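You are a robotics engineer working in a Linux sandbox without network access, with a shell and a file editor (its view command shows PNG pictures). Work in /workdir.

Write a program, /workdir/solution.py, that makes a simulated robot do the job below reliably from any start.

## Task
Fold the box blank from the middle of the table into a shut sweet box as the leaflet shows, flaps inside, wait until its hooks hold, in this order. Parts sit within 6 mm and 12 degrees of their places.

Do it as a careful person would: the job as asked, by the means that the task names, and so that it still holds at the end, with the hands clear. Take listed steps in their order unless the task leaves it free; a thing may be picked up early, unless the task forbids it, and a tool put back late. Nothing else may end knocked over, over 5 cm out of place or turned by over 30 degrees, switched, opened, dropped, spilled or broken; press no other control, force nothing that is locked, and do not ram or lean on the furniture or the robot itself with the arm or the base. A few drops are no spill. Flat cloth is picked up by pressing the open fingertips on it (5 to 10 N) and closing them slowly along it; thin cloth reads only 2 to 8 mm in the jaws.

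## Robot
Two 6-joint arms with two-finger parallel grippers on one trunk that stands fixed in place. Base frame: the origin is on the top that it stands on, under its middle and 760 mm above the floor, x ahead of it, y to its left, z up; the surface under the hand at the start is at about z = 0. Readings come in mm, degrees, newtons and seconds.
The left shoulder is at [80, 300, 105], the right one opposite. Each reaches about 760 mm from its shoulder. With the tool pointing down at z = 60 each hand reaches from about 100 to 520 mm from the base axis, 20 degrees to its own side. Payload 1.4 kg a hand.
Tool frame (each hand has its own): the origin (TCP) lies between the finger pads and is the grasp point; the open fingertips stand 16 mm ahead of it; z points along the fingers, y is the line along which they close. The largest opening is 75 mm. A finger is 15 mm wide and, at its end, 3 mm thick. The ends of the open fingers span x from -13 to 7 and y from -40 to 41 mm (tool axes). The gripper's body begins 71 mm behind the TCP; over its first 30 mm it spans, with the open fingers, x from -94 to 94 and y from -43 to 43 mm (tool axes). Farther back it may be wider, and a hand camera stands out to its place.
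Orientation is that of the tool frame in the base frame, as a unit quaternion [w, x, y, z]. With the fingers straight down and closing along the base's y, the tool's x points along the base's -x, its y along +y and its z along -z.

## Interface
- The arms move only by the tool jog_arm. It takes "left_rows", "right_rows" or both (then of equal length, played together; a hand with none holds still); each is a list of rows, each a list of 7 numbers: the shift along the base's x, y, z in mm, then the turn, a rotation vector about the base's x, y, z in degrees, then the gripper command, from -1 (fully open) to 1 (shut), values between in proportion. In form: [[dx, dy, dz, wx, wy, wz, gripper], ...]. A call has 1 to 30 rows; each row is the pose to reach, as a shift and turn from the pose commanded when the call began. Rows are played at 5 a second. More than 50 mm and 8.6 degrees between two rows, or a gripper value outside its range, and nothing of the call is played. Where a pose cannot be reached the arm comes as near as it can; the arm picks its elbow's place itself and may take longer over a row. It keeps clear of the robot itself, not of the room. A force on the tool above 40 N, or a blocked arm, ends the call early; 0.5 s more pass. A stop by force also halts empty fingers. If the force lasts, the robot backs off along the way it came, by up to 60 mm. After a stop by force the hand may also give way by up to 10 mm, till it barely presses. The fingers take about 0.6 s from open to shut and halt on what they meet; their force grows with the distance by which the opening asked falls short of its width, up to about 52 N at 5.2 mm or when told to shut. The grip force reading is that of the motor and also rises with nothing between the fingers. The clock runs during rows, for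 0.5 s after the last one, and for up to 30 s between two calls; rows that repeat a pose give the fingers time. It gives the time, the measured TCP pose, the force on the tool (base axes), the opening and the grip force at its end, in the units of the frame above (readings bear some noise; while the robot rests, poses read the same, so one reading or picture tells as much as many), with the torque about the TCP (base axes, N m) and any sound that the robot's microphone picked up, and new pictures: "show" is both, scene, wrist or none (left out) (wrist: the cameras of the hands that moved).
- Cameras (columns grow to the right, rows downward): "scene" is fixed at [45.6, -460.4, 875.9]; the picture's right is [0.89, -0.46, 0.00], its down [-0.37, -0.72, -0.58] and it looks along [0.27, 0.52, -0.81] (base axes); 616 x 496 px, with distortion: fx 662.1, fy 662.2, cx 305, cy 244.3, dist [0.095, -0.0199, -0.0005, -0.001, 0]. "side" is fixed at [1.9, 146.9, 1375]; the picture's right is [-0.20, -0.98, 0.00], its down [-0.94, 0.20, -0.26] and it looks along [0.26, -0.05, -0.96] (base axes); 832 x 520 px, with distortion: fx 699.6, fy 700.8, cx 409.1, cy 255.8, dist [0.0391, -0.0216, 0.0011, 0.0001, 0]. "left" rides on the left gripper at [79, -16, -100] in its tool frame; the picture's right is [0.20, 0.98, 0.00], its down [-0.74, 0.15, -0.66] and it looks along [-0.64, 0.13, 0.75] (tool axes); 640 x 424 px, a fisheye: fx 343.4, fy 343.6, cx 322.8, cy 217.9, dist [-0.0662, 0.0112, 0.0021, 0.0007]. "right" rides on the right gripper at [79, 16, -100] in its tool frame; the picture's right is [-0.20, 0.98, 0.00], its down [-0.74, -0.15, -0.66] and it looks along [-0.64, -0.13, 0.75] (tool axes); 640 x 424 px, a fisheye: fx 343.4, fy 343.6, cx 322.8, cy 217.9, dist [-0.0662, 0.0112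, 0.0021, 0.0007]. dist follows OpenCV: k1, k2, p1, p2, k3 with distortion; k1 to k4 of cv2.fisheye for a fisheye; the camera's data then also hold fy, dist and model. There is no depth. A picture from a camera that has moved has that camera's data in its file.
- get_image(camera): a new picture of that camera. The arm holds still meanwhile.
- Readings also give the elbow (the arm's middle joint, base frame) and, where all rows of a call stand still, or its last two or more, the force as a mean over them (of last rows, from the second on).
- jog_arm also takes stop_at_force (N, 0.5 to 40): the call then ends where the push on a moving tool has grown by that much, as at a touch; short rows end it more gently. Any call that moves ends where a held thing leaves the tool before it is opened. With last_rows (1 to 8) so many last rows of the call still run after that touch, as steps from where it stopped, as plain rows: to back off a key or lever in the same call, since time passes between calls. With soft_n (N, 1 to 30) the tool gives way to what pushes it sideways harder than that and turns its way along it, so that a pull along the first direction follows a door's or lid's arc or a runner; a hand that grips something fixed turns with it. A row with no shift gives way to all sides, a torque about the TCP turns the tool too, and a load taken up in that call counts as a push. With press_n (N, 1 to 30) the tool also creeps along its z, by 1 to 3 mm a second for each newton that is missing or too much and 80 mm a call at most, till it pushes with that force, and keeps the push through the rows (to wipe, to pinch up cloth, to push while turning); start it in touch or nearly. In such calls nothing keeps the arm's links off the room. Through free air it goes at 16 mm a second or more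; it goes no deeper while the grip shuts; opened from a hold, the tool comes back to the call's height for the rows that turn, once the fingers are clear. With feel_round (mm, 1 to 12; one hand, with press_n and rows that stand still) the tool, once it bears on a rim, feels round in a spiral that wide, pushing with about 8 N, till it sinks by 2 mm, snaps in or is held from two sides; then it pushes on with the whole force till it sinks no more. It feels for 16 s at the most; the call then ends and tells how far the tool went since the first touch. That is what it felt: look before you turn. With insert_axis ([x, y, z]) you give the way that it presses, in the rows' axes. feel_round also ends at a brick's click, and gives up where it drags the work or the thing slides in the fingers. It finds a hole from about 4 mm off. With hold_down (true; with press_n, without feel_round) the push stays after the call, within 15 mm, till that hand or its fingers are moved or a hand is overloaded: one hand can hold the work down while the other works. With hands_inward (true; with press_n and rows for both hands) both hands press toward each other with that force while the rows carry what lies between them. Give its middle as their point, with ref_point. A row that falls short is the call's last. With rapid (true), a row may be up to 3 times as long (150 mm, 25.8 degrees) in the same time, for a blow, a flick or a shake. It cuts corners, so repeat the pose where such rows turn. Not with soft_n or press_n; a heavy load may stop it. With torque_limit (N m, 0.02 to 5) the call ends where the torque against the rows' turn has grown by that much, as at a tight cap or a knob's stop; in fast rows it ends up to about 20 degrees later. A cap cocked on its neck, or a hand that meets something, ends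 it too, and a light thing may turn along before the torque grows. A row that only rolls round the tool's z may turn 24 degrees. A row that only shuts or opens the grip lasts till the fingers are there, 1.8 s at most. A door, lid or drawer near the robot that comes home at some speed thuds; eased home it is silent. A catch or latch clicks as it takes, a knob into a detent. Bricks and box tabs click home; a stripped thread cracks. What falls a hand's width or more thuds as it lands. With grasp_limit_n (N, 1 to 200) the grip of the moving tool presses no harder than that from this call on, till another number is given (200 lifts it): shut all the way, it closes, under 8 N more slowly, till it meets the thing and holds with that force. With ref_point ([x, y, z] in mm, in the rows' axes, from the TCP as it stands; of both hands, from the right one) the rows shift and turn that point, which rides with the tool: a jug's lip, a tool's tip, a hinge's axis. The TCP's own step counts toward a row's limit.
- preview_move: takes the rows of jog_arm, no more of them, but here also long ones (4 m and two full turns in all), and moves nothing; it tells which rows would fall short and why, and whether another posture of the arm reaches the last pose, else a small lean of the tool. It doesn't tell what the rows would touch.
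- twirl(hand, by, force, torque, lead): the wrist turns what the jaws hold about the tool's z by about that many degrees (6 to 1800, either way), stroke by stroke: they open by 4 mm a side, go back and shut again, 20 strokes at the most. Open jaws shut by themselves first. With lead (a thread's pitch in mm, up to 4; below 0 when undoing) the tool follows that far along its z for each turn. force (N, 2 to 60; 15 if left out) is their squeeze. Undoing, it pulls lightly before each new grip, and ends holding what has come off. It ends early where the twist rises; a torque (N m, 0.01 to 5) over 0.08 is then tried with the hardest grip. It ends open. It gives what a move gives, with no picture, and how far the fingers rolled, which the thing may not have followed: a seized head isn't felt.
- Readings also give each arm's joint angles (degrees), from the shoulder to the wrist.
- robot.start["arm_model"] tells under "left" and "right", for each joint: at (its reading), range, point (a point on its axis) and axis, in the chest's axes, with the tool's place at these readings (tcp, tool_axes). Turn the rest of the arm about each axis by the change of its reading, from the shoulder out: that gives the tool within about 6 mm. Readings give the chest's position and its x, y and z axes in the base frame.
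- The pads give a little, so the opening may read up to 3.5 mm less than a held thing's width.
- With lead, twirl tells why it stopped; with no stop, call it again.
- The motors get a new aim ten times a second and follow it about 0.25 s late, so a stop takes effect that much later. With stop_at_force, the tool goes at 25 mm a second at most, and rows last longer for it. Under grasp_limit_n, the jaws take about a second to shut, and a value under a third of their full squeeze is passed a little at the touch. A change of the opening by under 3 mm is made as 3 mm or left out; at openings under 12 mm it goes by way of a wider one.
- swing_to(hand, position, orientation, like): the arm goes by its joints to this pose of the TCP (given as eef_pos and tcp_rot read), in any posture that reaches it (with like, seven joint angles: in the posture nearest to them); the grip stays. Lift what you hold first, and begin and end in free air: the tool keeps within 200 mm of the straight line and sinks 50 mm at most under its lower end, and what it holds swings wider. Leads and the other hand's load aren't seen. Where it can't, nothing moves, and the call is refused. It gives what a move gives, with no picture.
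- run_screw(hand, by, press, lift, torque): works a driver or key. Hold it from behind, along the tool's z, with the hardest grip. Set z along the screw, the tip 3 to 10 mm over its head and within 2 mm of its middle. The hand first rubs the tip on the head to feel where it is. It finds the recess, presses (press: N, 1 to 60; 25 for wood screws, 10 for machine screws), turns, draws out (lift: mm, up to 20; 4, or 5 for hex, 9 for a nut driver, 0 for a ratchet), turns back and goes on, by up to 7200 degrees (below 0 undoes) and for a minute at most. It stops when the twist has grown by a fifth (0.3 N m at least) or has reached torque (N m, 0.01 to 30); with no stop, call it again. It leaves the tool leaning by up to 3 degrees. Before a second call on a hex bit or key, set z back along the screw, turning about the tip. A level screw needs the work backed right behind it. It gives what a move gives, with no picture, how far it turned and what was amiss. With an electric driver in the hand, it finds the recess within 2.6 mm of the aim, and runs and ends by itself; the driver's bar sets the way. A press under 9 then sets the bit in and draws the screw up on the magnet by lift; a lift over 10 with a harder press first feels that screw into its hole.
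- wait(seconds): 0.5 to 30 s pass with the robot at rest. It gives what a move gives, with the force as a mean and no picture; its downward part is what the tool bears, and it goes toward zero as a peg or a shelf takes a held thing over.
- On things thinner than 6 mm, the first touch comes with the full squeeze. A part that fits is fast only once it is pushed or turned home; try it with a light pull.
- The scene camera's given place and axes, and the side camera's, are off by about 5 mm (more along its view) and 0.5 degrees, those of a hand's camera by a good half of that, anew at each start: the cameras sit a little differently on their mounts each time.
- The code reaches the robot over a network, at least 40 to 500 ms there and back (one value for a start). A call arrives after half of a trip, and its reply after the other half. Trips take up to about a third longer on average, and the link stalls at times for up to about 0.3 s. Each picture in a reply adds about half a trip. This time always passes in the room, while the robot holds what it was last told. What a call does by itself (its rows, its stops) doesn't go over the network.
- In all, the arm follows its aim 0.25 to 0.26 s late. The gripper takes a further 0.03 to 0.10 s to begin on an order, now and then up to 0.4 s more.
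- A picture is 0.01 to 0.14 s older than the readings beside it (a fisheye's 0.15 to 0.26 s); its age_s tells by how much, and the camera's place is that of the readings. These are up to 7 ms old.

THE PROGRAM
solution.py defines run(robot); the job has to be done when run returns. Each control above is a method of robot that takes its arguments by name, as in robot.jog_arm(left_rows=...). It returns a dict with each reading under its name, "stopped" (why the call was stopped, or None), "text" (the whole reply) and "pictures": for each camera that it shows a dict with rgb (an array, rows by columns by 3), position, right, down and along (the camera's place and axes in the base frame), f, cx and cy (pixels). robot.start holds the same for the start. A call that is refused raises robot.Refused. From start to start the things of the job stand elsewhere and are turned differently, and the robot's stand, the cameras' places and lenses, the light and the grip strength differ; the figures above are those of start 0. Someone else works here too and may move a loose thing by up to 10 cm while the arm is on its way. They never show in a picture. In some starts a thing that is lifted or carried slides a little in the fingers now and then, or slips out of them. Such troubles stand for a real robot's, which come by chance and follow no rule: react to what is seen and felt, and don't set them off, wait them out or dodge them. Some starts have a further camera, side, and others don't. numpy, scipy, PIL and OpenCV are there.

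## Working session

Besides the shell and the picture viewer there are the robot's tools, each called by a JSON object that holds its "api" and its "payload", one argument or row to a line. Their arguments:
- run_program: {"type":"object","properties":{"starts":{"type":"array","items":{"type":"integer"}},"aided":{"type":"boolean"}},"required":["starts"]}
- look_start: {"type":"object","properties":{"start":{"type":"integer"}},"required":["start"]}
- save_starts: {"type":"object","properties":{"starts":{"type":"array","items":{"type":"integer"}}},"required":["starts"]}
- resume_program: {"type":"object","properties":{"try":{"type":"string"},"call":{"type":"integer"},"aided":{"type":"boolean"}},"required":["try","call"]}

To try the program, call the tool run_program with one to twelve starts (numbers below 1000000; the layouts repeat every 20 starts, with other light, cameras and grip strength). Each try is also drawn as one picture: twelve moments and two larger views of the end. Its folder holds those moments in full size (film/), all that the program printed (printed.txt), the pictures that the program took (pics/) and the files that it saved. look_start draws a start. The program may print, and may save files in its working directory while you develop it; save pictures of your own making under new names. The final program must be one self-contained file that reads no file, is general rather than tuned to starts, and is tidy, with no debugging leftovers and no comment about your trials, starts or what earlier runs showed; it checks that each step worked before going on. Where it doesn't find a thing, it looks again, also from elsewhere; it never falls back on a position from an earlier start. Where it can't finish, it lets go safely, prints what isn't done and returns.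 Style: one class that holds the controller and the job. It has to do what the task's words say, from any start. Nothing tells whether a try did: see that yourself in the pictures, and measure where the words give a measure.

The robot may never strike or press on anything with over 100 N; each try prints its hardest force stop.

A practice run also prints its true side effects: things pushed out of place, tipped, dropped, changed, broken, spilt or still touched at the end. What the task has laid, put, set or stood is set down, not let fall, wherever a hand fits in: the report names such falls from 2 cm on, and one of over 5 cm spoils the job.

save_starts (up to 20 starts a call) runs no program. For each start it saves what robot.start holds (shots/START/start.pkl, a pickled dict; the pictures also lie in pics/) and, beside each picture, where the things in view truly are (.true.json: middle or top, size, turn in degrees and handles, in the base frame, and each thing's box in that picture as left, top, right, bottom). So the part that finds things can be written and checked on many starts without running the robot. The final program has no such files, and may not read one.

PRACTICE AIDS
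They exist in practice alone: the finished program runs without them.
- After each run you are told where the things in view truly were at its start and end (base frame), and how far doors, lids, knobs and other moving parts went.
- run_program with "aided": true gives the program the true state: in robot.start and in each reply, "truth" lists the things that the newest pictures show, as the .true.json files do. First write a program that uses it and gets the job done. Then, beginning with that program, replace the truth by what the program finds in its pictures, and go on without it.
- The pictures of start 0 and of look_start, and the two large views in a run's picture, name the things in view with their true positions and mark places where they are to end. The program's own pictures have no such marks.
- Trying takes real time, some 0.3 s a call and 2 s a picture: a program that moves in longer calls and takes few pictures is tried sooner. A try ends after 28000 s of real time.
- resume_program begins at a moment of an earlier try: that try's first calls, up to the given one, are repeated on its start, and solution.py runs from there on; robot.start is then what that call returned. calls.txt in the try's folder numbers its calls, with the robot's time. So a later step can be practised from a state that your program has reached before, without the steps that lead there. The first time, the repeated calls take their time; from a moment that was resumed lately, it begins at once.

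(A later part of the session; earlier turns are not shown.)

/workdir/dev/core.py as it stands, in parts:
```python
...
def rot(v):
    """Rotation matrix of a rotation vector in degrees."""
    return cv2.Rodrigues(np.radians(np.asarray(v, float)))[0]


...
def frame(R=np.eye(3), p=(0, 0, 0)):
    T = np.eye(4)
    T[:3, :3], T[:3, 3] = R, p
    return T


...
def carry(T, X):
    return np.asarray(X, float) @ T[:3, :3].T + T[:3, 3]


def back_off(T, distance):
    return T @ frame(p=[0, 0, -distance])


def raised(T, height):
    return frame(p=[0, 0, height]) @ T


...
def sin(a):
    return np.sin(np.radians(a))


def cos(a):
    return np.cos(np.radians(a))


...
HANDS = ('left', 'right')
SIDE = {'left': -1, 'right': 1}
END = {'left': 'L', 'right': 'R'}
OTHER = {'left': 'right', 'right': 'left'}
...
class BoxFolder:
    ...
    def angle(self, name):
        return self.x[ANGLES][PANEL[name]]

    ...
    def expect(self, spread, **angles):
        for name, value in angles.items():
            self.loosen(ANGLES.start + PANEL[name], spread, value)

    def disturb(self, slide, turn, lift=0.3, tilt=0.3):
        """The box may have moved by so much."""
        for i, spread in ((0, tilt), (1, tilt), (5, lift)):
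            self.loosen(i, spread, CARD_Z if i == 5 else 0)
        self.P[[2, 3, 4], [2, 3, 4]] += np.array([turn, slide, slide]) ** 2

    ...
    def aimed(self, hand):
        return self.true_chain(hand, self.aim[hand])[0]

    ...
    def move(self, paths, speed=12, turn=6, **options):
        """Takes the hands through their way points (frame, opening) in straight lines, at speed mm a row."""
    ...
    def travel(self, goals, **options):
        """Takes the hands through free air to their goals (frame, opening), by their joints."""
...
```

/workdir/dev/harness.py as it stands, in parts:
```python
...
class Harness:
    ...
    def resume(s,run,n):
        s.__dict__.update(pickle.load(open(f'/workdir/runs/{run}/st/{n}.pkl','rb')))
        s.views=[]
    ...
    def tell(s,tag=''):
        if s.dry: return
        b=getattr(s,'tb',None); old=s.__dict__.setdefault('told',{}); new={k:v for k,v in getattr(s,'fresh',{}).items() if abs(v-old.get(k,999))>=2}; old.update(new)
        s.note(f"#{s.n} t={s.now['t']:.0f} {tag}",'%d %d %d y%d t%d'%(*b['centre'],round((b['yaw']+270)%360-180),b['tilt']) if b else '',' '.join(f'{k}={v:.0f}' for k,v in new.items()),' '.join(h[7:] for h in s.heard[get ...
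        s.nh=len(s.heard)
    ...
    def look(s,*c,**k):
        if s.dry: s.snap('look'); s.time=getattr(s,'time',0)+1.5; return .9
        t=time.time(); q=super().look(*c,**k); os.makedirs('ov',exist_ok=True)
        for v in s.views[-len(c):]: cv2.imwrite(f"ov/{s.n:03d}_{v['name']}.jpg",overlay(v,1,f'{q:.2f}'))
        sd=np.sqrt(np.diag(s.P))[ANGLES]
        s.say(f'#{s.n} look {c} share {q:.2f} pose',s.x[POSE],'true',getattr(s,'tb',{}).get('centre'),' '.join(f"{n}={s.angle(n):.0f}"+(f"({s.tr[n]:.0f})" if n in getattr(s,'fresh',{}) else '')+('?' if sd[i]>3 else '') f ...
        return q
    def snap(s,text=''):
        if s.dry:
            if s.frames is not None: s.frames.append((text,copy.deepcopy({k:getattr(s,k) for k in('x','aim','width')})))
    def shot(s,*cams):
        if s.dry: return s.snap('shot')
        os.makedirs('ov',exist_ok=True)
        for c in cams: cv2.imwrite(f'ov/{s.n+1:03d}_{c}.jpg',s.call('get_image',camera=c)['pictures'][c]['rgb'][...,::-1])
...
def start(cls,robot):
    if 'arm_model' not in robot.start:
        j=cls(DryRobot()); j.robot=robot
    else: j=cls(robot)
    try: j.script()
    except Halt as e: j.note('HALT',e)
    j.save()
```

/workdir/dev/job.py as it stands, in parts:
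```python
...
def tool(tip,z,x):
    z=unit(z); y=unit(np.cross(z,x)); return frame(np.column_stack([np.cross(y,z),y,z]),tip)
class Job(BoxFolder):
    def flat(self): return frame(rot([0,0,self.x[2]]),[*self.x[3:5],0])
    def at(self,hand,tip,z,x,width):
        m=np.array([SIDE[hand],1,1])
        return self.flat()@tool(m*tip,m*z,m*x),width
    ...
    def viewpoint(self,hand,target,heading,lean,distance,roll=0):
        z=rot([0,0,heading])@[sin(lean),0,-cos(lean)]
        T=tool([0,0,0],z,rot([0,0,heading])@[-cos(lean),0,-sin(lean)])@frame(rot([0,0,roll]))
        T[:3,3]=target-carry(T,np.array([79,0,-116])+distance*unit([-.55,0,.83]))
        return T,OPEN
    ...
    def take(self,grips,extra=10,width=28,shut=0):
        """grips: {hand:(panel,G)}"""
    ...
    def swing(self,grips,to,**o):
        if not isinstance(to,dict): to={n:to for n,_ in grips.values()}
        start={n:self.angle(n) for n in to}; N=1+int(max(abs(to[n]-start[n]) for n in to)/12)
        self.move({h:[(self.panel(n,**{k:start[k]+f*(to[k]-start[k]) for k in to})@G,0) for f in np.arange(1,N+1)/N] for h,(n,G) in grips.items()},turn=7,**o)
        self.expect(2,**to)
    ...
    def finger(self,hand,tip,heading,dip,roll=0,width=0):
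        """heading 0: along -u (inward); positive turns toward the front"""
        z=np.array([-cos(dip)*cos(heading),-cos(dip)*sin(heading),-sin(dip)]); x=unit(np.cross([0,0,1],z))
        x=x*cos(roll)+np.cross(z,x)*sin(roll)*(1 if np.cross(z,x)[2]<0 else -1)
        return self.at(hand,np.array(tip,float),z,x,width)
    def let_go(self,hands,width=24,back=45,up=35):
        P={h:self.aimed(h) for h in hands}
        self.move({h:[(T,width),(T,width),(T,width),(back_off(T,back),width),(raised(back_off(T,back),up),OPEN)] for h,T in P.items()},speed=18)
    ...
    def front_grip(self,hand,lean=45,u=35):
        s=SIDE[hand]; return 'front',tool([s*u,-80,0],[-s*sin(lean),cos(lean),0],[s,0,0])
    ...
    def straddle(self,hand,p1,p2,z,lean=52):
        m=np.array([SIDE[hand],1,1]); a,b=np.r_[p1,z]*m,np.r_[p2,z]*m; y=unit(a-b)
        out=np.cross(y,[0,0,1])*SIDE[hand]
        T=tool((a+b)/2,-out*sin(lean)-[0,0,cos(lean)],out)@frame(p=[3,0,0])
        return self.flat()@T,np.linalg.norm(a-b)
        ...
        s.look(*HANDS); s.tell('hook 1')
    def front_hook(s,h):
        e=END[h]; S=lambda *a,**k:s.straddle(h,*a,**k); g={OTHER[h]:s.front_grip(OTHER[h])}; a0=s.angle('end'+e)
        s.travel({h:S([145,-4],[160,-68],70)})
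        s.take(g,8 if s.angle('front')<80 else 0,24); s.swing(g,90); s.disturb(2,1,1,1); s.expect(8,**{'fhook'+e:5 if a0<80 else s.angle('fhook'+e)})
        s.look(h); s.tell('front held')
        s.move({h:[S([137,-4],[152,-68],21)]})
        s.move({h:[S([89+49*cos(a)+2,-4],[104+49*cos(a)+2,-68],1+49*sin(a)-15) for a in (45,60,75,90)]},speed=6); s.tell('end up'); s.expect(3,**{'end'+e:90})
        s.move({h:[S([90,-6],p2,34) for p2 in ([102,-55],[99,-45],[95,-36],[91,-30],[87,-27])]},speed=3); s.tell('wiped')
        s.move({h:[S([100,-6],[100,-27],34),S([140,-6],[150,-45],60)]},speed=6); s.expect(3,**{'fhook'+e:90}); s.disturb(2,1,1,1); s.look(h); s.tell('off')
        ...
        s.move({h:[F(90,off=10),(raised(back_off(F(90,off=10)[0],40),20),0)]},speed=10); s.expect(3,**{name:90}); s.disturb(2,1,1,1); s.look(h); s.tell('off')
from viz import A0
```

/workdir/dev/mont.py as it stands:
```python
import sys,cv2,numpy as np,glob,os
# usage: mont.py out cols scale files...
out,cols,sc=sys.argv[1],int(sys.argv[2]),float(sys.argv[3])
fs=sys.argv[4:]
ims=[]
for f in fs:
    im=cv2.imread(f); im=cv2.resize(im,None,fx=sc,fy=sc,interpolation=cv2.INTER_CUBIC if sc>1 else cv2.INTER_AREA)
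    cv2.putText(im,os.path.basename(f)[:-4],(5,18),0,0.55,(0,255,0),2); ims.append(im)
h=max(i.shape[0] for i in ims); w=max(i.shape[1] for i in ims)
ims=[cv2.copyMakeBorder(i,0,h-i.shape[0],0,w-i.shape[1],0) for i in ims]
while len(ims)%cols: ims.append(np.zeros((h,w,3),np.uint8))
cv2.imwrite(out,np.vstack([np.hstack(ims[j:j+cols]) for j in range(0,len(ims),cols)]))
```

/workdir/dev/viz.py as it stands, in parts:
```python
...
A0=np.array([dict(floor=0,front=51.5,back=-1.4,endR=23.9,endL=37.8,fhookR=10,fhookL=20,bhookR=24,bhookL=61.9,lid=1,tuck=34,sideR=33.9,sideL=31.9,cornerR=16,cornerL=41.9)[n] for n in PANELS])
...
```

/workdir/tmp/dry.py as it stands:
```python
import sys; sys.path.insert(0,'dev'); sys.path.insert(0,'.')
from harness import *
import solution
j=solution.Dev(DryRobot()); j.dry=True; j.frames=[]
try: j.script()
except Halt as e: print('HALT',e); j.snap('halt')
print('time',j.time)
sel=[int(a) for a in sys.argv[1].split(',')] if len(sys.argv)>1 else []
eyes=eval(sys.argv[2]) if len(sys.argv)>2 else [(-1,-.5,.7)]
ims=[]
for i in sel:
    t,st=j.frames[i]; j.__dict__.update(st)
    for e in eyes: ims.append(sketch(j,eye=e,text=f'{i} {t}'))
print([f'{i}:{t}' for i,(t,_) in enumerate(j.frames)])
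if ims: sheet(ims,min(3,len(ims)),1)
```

```bash
cd /workdir
python - <<'E'
s=open('dev/job.py').read()
a=s.index("    def front_hook(s,h):"); b=s.index("from viz import A0")
s=s[:a]+'''    def press(s,h,depth=6):
        o=OTHER[h]; push=s.flat()[:3,0]*SIDE[h]*depth; A={k:(s.aimed(k),s.width[k]) for k in HANDS}
        s.move({h:[(frame(p=-push)@A[h][0],A[h][1])],o:[(frame(p=push)@A[o][0],A[o][1])]},speed=3,hold=7); s.tell('pressed')
        s.move({k:[A[k]] for k in HANDS})
    def front_hook(s,h):
        e=END[h]; S=lambda *a,**k:s.straddle(h,*a,**k); g={OTHER[h]:s.front_grip(OTHER[h])}; a0=s.angle('end'+e)
        s.travel({h:S([145,-4],[160,-68],70)})
        s.take(g,8 if s.angle('front')<80 else 0,24); s.swing(g,90.5); s.disturb(2,1,1,1); s.expect(8,**{'fhook'+e:5 if a0<80 else s.angle('fhook'+e)})
        s.look(h); s.tell('front held')
        if a0<80:
            s.move({h:[S([137,-4],[152,-68],21)]})
            s.move({h:[S([89+49*cos(a)+2,-4],[104+49*cos(a)+2,-68],1+49*sin(a)-15) for a in (45,60,75,90)]},speed=6)
        else: s.move({h:[S([120,-4],[135,-68],35),S([93,-4],[106,-68],35)]})
        s.tell('end up'); s.expect(3,**{'end'+e:90})
        s.move({h:[S([90,-6],p2,34) for p2 in ([102,-55],[99,-45],[95,-36],[91,-30],[87,-27])]},speed=4); s.tell('wiped')
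        s.press(h); s.off(h)
    def off(s,h):
        e=END[h]; S=lambda *a,**k:s.straddle(h,*a,**k)
        s.move({h:[S([100,-6],[100,-27],34),S([140,-6],[150,-45],60)]},speed=10); s.expect(3,**{'fhook'+e:90}); s.disturb(2,1,1,1); s.look(h); s.tell('off')
    def back_hook(s,h):
        name='bhook'+END[h]
        F=lambda a,d=25,z=14,off=0:s.finger(h,[90.3+d*cos(a)+off*sin(a),54-d*sin(a)+7+off*cos(a),z],0,30)
        T,_=F(s.angle(name),off=10)
        s.travel({h:(raised(back_off(T,45),20),0)}); s.look(h); a0=s.angle(name); T,_=F(a0,off=10)
        s.move({h:[(back_off(T,25),0),(T,0)]})
        s.move({h:[F(a) for a in np.linspace(a0,90,2+int((90-a0)/20))]+[F(90,z=17,off=-2)]},speed=5); s.tell('back wiped'); s.snap('wiped')
        s.press(h)
        s.move({h:[F(90,off=10),(raised(back_off(F(90,off=10)[0],40),20),0)]},speed=10); s.expect(3,**{name:90}); s.disturb(2,1,1,1); s.look(h); s.tell('off')
'''+s[b:]
open('dev/job.py','w').write(s)
E
cat > solution.py <<'E'
import sys; sys.path.insert(0,'/workdir/dev')
from harness import *
from job import *
class Dev(Harness,Job):
    def script(s):
        s.resume('026_start0',100); s.off('left')
        s.let_go(['right']); s.front_hook('right'); s.back_hook('right')
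        s.let_go(['left']); s.tell('end'); s.shot('scene')
def run(robot): start(Dev,robot)
E
python tmp/dry.py | cut -c1-150 | tail -22
```

```text
  off:145 l rows 8 margin 25 l.cam/PILE=-20 l.stalk/PILE=-11 r.f/front=-0 l.rack/cornerL=2 r.rack/front=4 l.f/fhookL=8 l.f/endL=10 l.rack/sideL=12
  let_go:55 r rows 8 margin 33 l.cam/PILE=-8 l.stalk/PILE=6 r.f/front=12
  front_hook:133 r rows 4 margin 14 l.cam/PILE=-8 l.stalk/PILE=6
  take:36 l rows 7 margin 28 l.cam/PILE=-5 l.stalk/PILE=7
  take:38 l rows 7 margin 29 l.f/front=12
  take:39 l rows 1 margin 29 l.f/front=-0 l.rack/front=5
  swing:44 l rows 1 margin 30 l.f/front=-1 l.rack/front=5
  front_hook:137 r rows 5 margin 15 l.f/front=-0 l.rack/front=5 r.f/endR=7 r.cam/table=8
  front_hook:138 r rows 11 margin 20 r.f/endR=-0 l.f/front=-0 l.rack/front=5 r.cam/table=8
  front_hook:141 r rows 10 margin 28 r.f/endR=-1 l.f/front=-0 r.f/fhookR=1 l.rack/front=5 r.f/front=11
  press:129 rl rows 3 margin 28 r.f/endR=-1 l.f/front=-0 l.rack/front=5 r.f/fhookR=8
  press:130 lr rows 1 margin 28 r.f/endR=-1 l.f/front=-0 l.rack/front=5 r.f/fhookR=9
  off:145 r rows 8 margin 15 l.f/front=-0 l.rack/front=5 r.f/endR=5
  back_hook:150 r rows 13 margin 7 l.f/front=-0 r.w5/FAR=3 l.rack/front=5
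  back_hook:151 r rows 6 margin 26 l.f/front=-0 r.w5/FAR=4 l.rack/front=5 r.f/bhookR=10
  back_hook:152 r rows 14 margin 26 r.f/bhookR=-4 r.f/endR=-0 l.f/front=-0 l.rack/front=5 r.f/back=7 r.rack/sideR=8 r.w5/FAR=8 r.f/sideR=9 r.rack/bhoo
  press:129 rl rows 3 margin 27 r.f/bhookR=-5 r.f/endR=-0 l.f/front=-0 r.f/back=4 r.rack/bhookR=4 r.f/sideR=4 r.rack/sideR=5 l.rack/front=5
  press:130 lr rows 1 margin 26 r.f/bhookR=-3 r.f/endR=-0 l.f/front=-0 l.rack/front=5 r.f/back=7 r.rack/sideR=8 r.f/sideR=9 r.rack/bhookR=9
  back_hook:154 r rows 8 margin 26 r.f/bhookR=-2 l.f/front=-0 r.f/endR=4 l.rack/front=5 r.f/back=11
  let_go:55 l rows 8 margin 30 l.f/front=12 l.rack/front=12
time 53.59999999999999
['0:look', '1:look', '2:look', '3:look', '4:look', '5:wiped', '6:look', '7:shot']
```

{"api": "resume_program", "payload": {
  "try": "runs/026_start0",
  "call": 100,
  "aided": true
}}

```text
start 0: the program ran to its end; ended at 250 s after 33 calls; force stops 0; side effects: none; picture: runs/027_start0/film.png
truly, at the start (base frame, mm): box blank middle [290.0, -10.0, 1.0], turned -81.0 degrees; far front hook tab middle [426.0, 342.0, 26.0], turned to 20.0 degrees (shut 90.0, open 0.0); far lid corner tab middle [359.0, 224.0, 14.0], turned to 16.0 degrees (shut 90.0, open 0.0); far front hook tab middle [355.0, 400.0, 12.0], turned to -0.0 degrees (shut 90.0, open 0.0); far end wall middle [478.0, 396.0, 25.0], turned to 22.0 degrees (shut 90.0, open 0.0); front wall middle [342.0, 408.0, 20.0], turned to 13.0 degrees (shut 90.0, open 0.0); near lid corner tab middle [343.0, 399.0, 3.0], turned to 0.0 degrees (shut 90.0, open 0.0); near lid corner tab middle [334.0, 395.0, 2.0], turned to 0.0 degrees (shut 90.0, open 0.0); near lid corner tab middle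 [337.0, 410.0, 4.0], turned to 0.0 degrees (shut 90.0, open 0.0); mobile phone middle [311.0, -378.0, 5.0], turned -93.0 degrees; far lid side flap middle [367.0, 161.0, 11.0], turned to 33.9 degrees (shut 90.0, open 0.0); near lid corner tab middle [300.0, 392.0, 1.0], turned to 0.0 degrees (shut 90.0, open 0.0); tuck flap middle [256.0, 210.0, 9.0], turned to 34.0 degrees (shut 90.0, open 0.0); box blank middle [392.0, 468.0, 16.0], turned -130.0 degrees; near lid side flap middle [603.0, -261.0, 139.0], turned to 88.7 degrees (shut 90.0, open 0.0); front wall middle [322.0, 462.0, 14.0], turned to -0.0 degrees (shut 90.0, open 0.0)
truly, at the end (base frame, mm): box blank middle [276.0, -1.0, 1.0], turned -177.0 degrees; far lid side flap middle [334.0, -101.0, 105.0], turned to 24.7 degrees (shut 90.0, open 0.0); far back hook tab middle [318.0, -90.0, 23.0], turned to 88.8 degrees (shut 90.0, open 0.0); far end wall middle [281.0, -90.0, 25.0], turned to 89.7 degrees (shut 90.0, open 0.0); near front hook tab middle [235.0, 88.0, 23.0], turned to 88.7 degrees (shut 90.0, open 0.0); near end wall middle [272.0, 88.0, 25.0], turned to 89.7 degrees (shut 90.0, open 0.0); far front hook tab middle [245.0, -93.0, 23.0], turned to 88.9 degrees (shut 90.0, open 0.0); near lid side flap middle [323.0, 105.0, 105.0], turned to 26.7 degrees (shut 90.0, open 0.0); front wall middle [222.0, -3.0, 26.0], turned to 89.8 degrees (shut 90.0, open 0.0); near lid corner tab middle [319.0, 101.0, 168.0], turned to 39.9 degrees (shut 90.0, open 0.0); near back hook tab middle [308.0, 92.0, 23.0], turned to 88.6 degrees (shut 90.0, open 0.0); far lid corner tab middle [336.0, -101.0, 170.0], turned to 15.2 degrees (shut 90.0, open 0.0); lid middle [336.0, 2.0, 103.0], turned to -5.5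 degrees (shut 90.0, open 0.0); tuck flap middle [336.0, 2.0, 170.0], turned to 26.7 degrees (shut 90.0, open 0.0); back wall middle [330.0, 2.0, 26.0], turned to 89.8 degrees (shut 90.0, open 0.0); mobile phone middle [311.0, -378.0, 5.0], turned -93.0 degrees
truly, parts that move: far front hook tab turns from 90 (shut) to 0 (open) degrees: 20 at the start, 20 to 20 on the way, 20 at the end; far lid corner tab turns from 90 (shut) to 0 (open) degrees: 16 at the start, 15.2 to 16 on the way, 15.2 at the end; far front hook tab turns from 90 (shut) to 0 (open) degrees: -0 at the start, -0 to -0 on the way, -0 at the end; far end wall turns from 90 (shut) to 0 (open) degrees: 22 at the start, 22 to 90.8 on the way, 89.7 at the end; front wall turns from 90 (shut) to 0 (open) degrees: 13 at the start, 13 to 13 on the way, 13 at the end; near lid corner tab turns from 90 (shut) to 0 (open) degrees: 0 at the start, 0 to 0 on the way, 0 at the end; near lid corner tab turns from 90 (shut) to 0 (open) degrees: 0 at the start, 0 to 0 on the way, 0 at the end; near lid corner tab turns from 90 (shut) to 0 (open) degrees: 0 at the start, 0 to 0 on the way, 0 at the end
#103 t=197 off 277 -1 1 y-88 t0  
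#113 t=212 front held 277 -2 1 y-88 t0  
#115 t=217 end up 277 -1 1 y-88 t0 endR=88 bhookR=6 
#116 t=220 wiped 279 -1 1 y-87 t0 fhookR=90 endR=90 sideL=28 
#117 t=223 pressed 279 -3 1 y-87 t0  
#121 t=228 off 278 -1 1 y-87 t0  
#126 t=239 back wiped 278 -1 1 y-87 t0 bhookR=90 
#127 t=242 pressed 277 -2 1 y-85 t0 front=91 
#131 t=246 off 276 -1 1 y-87 t0 tuck=27 
#132 t=250 end 276 -1 1 y-87 t0
```

```bash
cd /workdir; grep "look" runs/027_start0/full.txt | cut -c1-330; python dev/mont.py tmp/m.png 3 0.8 runs/027_start0/ov/*.jpg
```

```text
#103 look ('left',) share 0.65 pose [ -0.4   1.  -86.3 272.    2.4   1.3] true [277.0, -1.0, 1.0] front=89(89) back=91(90) lid=-7(-6) tuck=28(28) endR=33(38) fhookR=1(2) bhookR=2(2) sideR=25(26) cornerR=17(15) endL=88(90) fhookL=90(89) bhookL=89(89) sideL=29(28) cornerL=43(40) 2.9s
#108 look ('left',) share 0.50 pose [ -0.4   0.7 -86.9 270.6   1.5   1.6] true [277.0, -1.0, 1.0] front=89(89) back=91(90) lid=-7(-6) tuck=28(28) endR=33(38) fhookR=1(2) bhookR=2(2) sideR=25(26) cornerR=17(15) endL=89(90) fhookL=91(89) bhookL=89(89) sideL=29(28) cornerL=43(40) 1.9s
#113 look ('right',) share 0.32 pose [ -0.3   0.4 -86.4 272.2  -0.1   1.3] true [277.0, -2.0, 1.0] front=89(90) back=90(90) lid=-6(-6) tuck=28(28) endR=33(38) fhookR=3(2) bhookR=2(2) sideR=25(26) cornerR=17(15) endL=89(90) fhookL=91(89) bhookL=89(89) sideL=29(28) cornerL=43(40) 3.3s
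#121 look ('right',) share 0.50 pose [  0.1   0.5 -86.3 273.4  -0.1   1. ] true [278.0, -1.0, 1.0] front=89(90) back=90(90) lid=-6(-6) tuck=28(28) endR=91(90) fhookR=90(89) bhookR=2(6) sideR=25(25) cornerR=17(15) endL=89(90) fhookL=91(89) bhookL=89(89) sideL=29(27) cornerL=43(40) 3.3s
#124 look ('right',) share 0.60 pose [  0.    0.4 -86.2 273.3   0.6   1.2] true [278.0, -1.0, 1.0] front=89(90) back=90(90) lid=-6(-6) tuck=28(27) endR=91(90) fhookR=90(89) bhookR=2(6) sideR=25(25) cornerR=17(15) endL=89(90) fhookL=91(89) bhookL=89(89) sideL=29(27) cornerL=43(40) 3.6s
#131 look ('right',) share 0.70 pose [ -0.3  -0.  -86.2 272.7   0.2   1.5] true [276.0, -1.0, 1.0] front=89(91) back=90(90) lid=-6(-6) tuck=28(27) endR=92(90) fhookR=89(89) bhookR=88(89) sideR=25(25) cornerR=17(15) endL=89(90) fhookL=91(89) bhookL=89(89) sideL=29(27) cornerL=42(40) 3.3s
```

View /workdir/tmp/m.png

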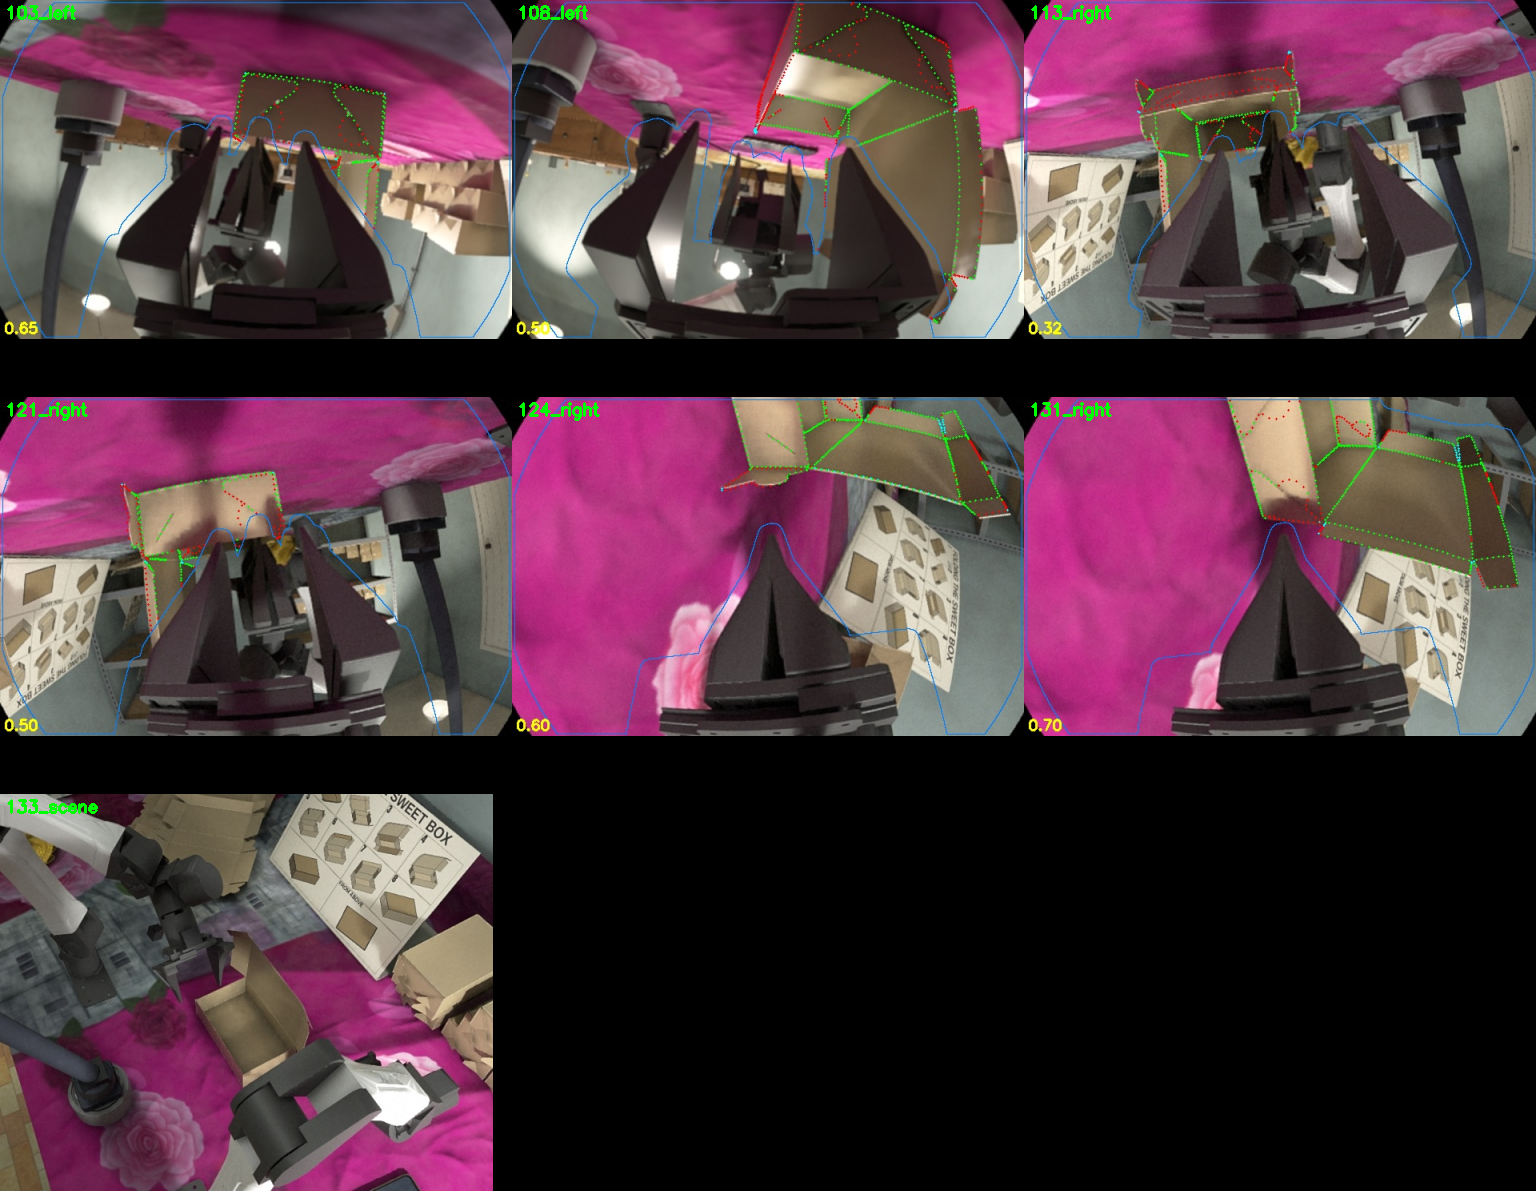

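```bash
cd /workdir; python - <<'E'
s=open('dev/job.py').read()
b=s.index("from viz import A0")
s=s[:b]+'''    def leaning(s,h,tip,heading,lean,width=0,roll=0):
        d=np.array([-sin(heading),cos(heading),0]); up=np.array([0,0,1.])
        T,w=s.at(h,np.array(tip,float),sin(lean)*d-cos(lean)*up,-cos(lean)*d-sin(lean)*up,width)
        return T@frame(rot([0,0,SIDE[h]*roll])),w
    def on_lid(s,u,along,depth,lid):
        return np.array([u,54-along*sin(lid)-depth*cos(lid),51.5+along*cos(lid)-depth*sin(lid)])
    def corner_tabs(s):
        g={h:('corner'+END[h],tool([SIDE[h]*111,225,0],[0,-1,0],[SIDE[h],0,0])) for h in HANDS}
        s.take(g,0,30); s.tell('tabs taken'); s.snap('tabs'); s.swing(g,115); s.tell('tabs folded'); s.snap('tabs')
        s.swing(g,62); s.let_go(HANDS,up=10); s.disturb(2,1); s.expect(6,cornerL=55,cornerR=55); s.expect(3,lid=s.angle('lid'),tuck=s.angle('tuck'))
        s.look(*HANDS); s.tell('tabs done')
    def tuck_flap(s):
        h='right'; L=57; lid,tuck=s.angle('lid'),s.angle('tuck')
        edge=s.on_lid(15,106+29.7*cos(tuck),29.7*sin(tuck),lid)+12*np.array([0,sin(L),-cos(L)])
        end=s.on_lid(15,106+17.7*cos(118),17.7*sin(118),-10)-[0,0,3]
        P=lambda p:(s.leaning(h,p,0,L)[0]@frame(p=[-7,0,0]),0)
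        s.travel({'left':s.viewpoint('left',carry(s.box,[0,40,120]),-70,50,260)})
        s.travel({h:P(edge+[0,0,25])})
        s.move({h:[P(edge+[0,0,5])]}); s.snap('tuck')
        s.move({h:[P(end)]},speed=5,hold=2); s.tell('tuck folded'); s.expect(3,lid=-10,tuck=115); s.snap('tuck')
        s.move({h:[P(edge+[0,0,-8]),P(edge+[0,-10,25])]},speed=8)
        s.disturb(2,1); s.expect(6,lid=-6,tuck=54,sideL=20,sideR=20,cornerL=55,cornerR=55); s.look('left'); s.tell('tuck done')
    def side_flaps(s):
        lid=s.angle('lid')
        def way(h):
            a0=s.angle('side'+END[h]); E=lambda a,out=0:s.leaning(h,s.on_lid(80.6+37*cos(a)+out,55,37*sin(a)-14.8,lid),45,58)
            return [E(a0,35),E(a0,10)]+[E(a) for a in np.linspace(a0,58,4)]+[s.leaning(h,s.on_lid(u,55,21,lid),hd,ln) for u,hd,ln in ((91,60,61),(81,75,64))]
        s.travel({h:way(h)[0] for h in HANDS}); s.look(*HANDS); lid=s.angle('lid')
        s.move({h:way(h)[1:2] for h in HANDS}); s.snap('flaps')
        s.move({h:way(h)[2:] for h in HANDS},speed=5); s.tell('flaps in'); s.expect(3,sideL=100,sideR=100,cornerL=100,cornerR=100); s.snap('flaps')
        P=lambda h,a,u=81:s.leaning(h,s.on_lid(u,55,21,a)-[0,0,3],75,64)
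        s.move({h:[P(h,a) for a in np.linspace(lid,55,6)] for h in HANDS},speed=7); s.tell('lid half'); s.expect(6,lid=52,tuck=54); s.snap('half')
        s.move({h:[P(h,55,100),(raised(back_off(P(h,55,100)[0],30),25),0)] for h in HANDS},speed=10)
        s.disturb(3,2); s.expect(8,lid=50,tuck=54); s.expect(2,sideL=88,sideR=88,cornerL=88,cornerR=88); s.look(*HANDS); s.tell('flaps done')
    def tuck_in(s):
        stop=lambda v,z:s.leaning('left',[25,v,z],96,0)
        push=lambda v,z:s.leaning('right',[0,v,z],55,52)
        lid,tuck=s.angle('lid'),s.angle('tuck')
        _,v0,z0=s.on_lid(0,106+18*cos(tuck),18*sin(tuck),lid)
        s.travel({'left':stop(95,90)}); s.move({'left':[stop(90,8),stop(68,8)]}); s.snap('stop')
        s.travel({'right':push(v0-14,z0+22)})
        arc=[s.on_lid(0,106+18*cos(tuck),18*sin(tuck),a)[1:]+[-2,5] for a in np.linspace(lid,max(lid,64),3)]
        s.move({'right':[push(*p) for p in arc]},speed=6); s.tell('on tuck'); s.expect(3,lid=64); s.snap('on')
        s.move({'right':[push(-58,77),push(-50,74),push(-40,73)],'left':[stop(66,8),stop(63,8),stop(58,8)]},speed=4,hold=1); s.tell('pushed'); s.expect(3,lid=69,tuck=100); s.snap('pushed')
        s.move({'right':[push(-42,57)]},speed=4,hold=1); s.tell('down'); s.expect(3,lid=79,tuck=98); s.snap('down')
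        s.move({'right':[push(-62,58),push(-75,70)],'left':[stop(70,8),stop(85,12)]},speed=8); s.tell('released')
        s.move({'right':[push(-70,105)],'left':[stop(95,90)]})
    def shut(s):
        push=lambda v,z:s.leaning('right',[0,v,z],55,45)
        s.move({'right':[push(-38,100),push(-42,75)]}); s.move({'right':[push(-42,52)]},speed=5,hold=3); s.tell('shut')
        s.move({'right':[push(-42,70),push(-60,120)]}); s.expect(4,lid=88,tuck=88); s.tell('end')
'''+s[b:]
open('dev/job.py','w').write(s)
E
cat > solution.py <<'E'
import sys; sys.path.insert(0,'/workdir/dev')
from harness import *
from job import *
class Dev(Harness,Job):
    def script(s):
        s.resume('027_start0',133); s.disturb(2,1)
        s.corner_tabs(); s.tuck_flap(); s.side_flaps(); s.tuck_in(); s.shut(); s.shot('scene')
def run(robot): start(Dev,robot)
E
python tmp/dry.py | cut -c1-190
```

```text
HALT the left hand cannot reach [292. 106. 241.]Traceback (most recent call last):
  File "/workdir/tmp/dry.py", line 7, in <module>
    print('time',j.time)
                 ^^^^^^
AttributeError: 'Dev' object has no attribute 'time'. Did you mean: 'aimed'?
```

```bash
cd /workdir; cat solution.py; wc -l dev/*.py
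```

```text
import sys; sys.path.insert(0,'/workdir/dev')
from harness import *
from job import *
class Dev(Harness,Job):
    def script(s):
        s.resume('027_start0',133); s.disturb(2,1)
        s.corner_tabs(); s.tuck_flap(); s.side_flaps(); s.tuck_in(); s.shut(); s.shot('scene')
def run(robot): start(Dev,robot)
  676 dev/core.py
   74 dev/ctl.py
   32 dev/geo.py
  159 dev/harness.py
  206 dev/job.py
   47 dev/kin.py
   19 dev/model0.py
   12 dev/mont.py
  168 dev/track.py
   23 dev/viz.py
 1416 total
```

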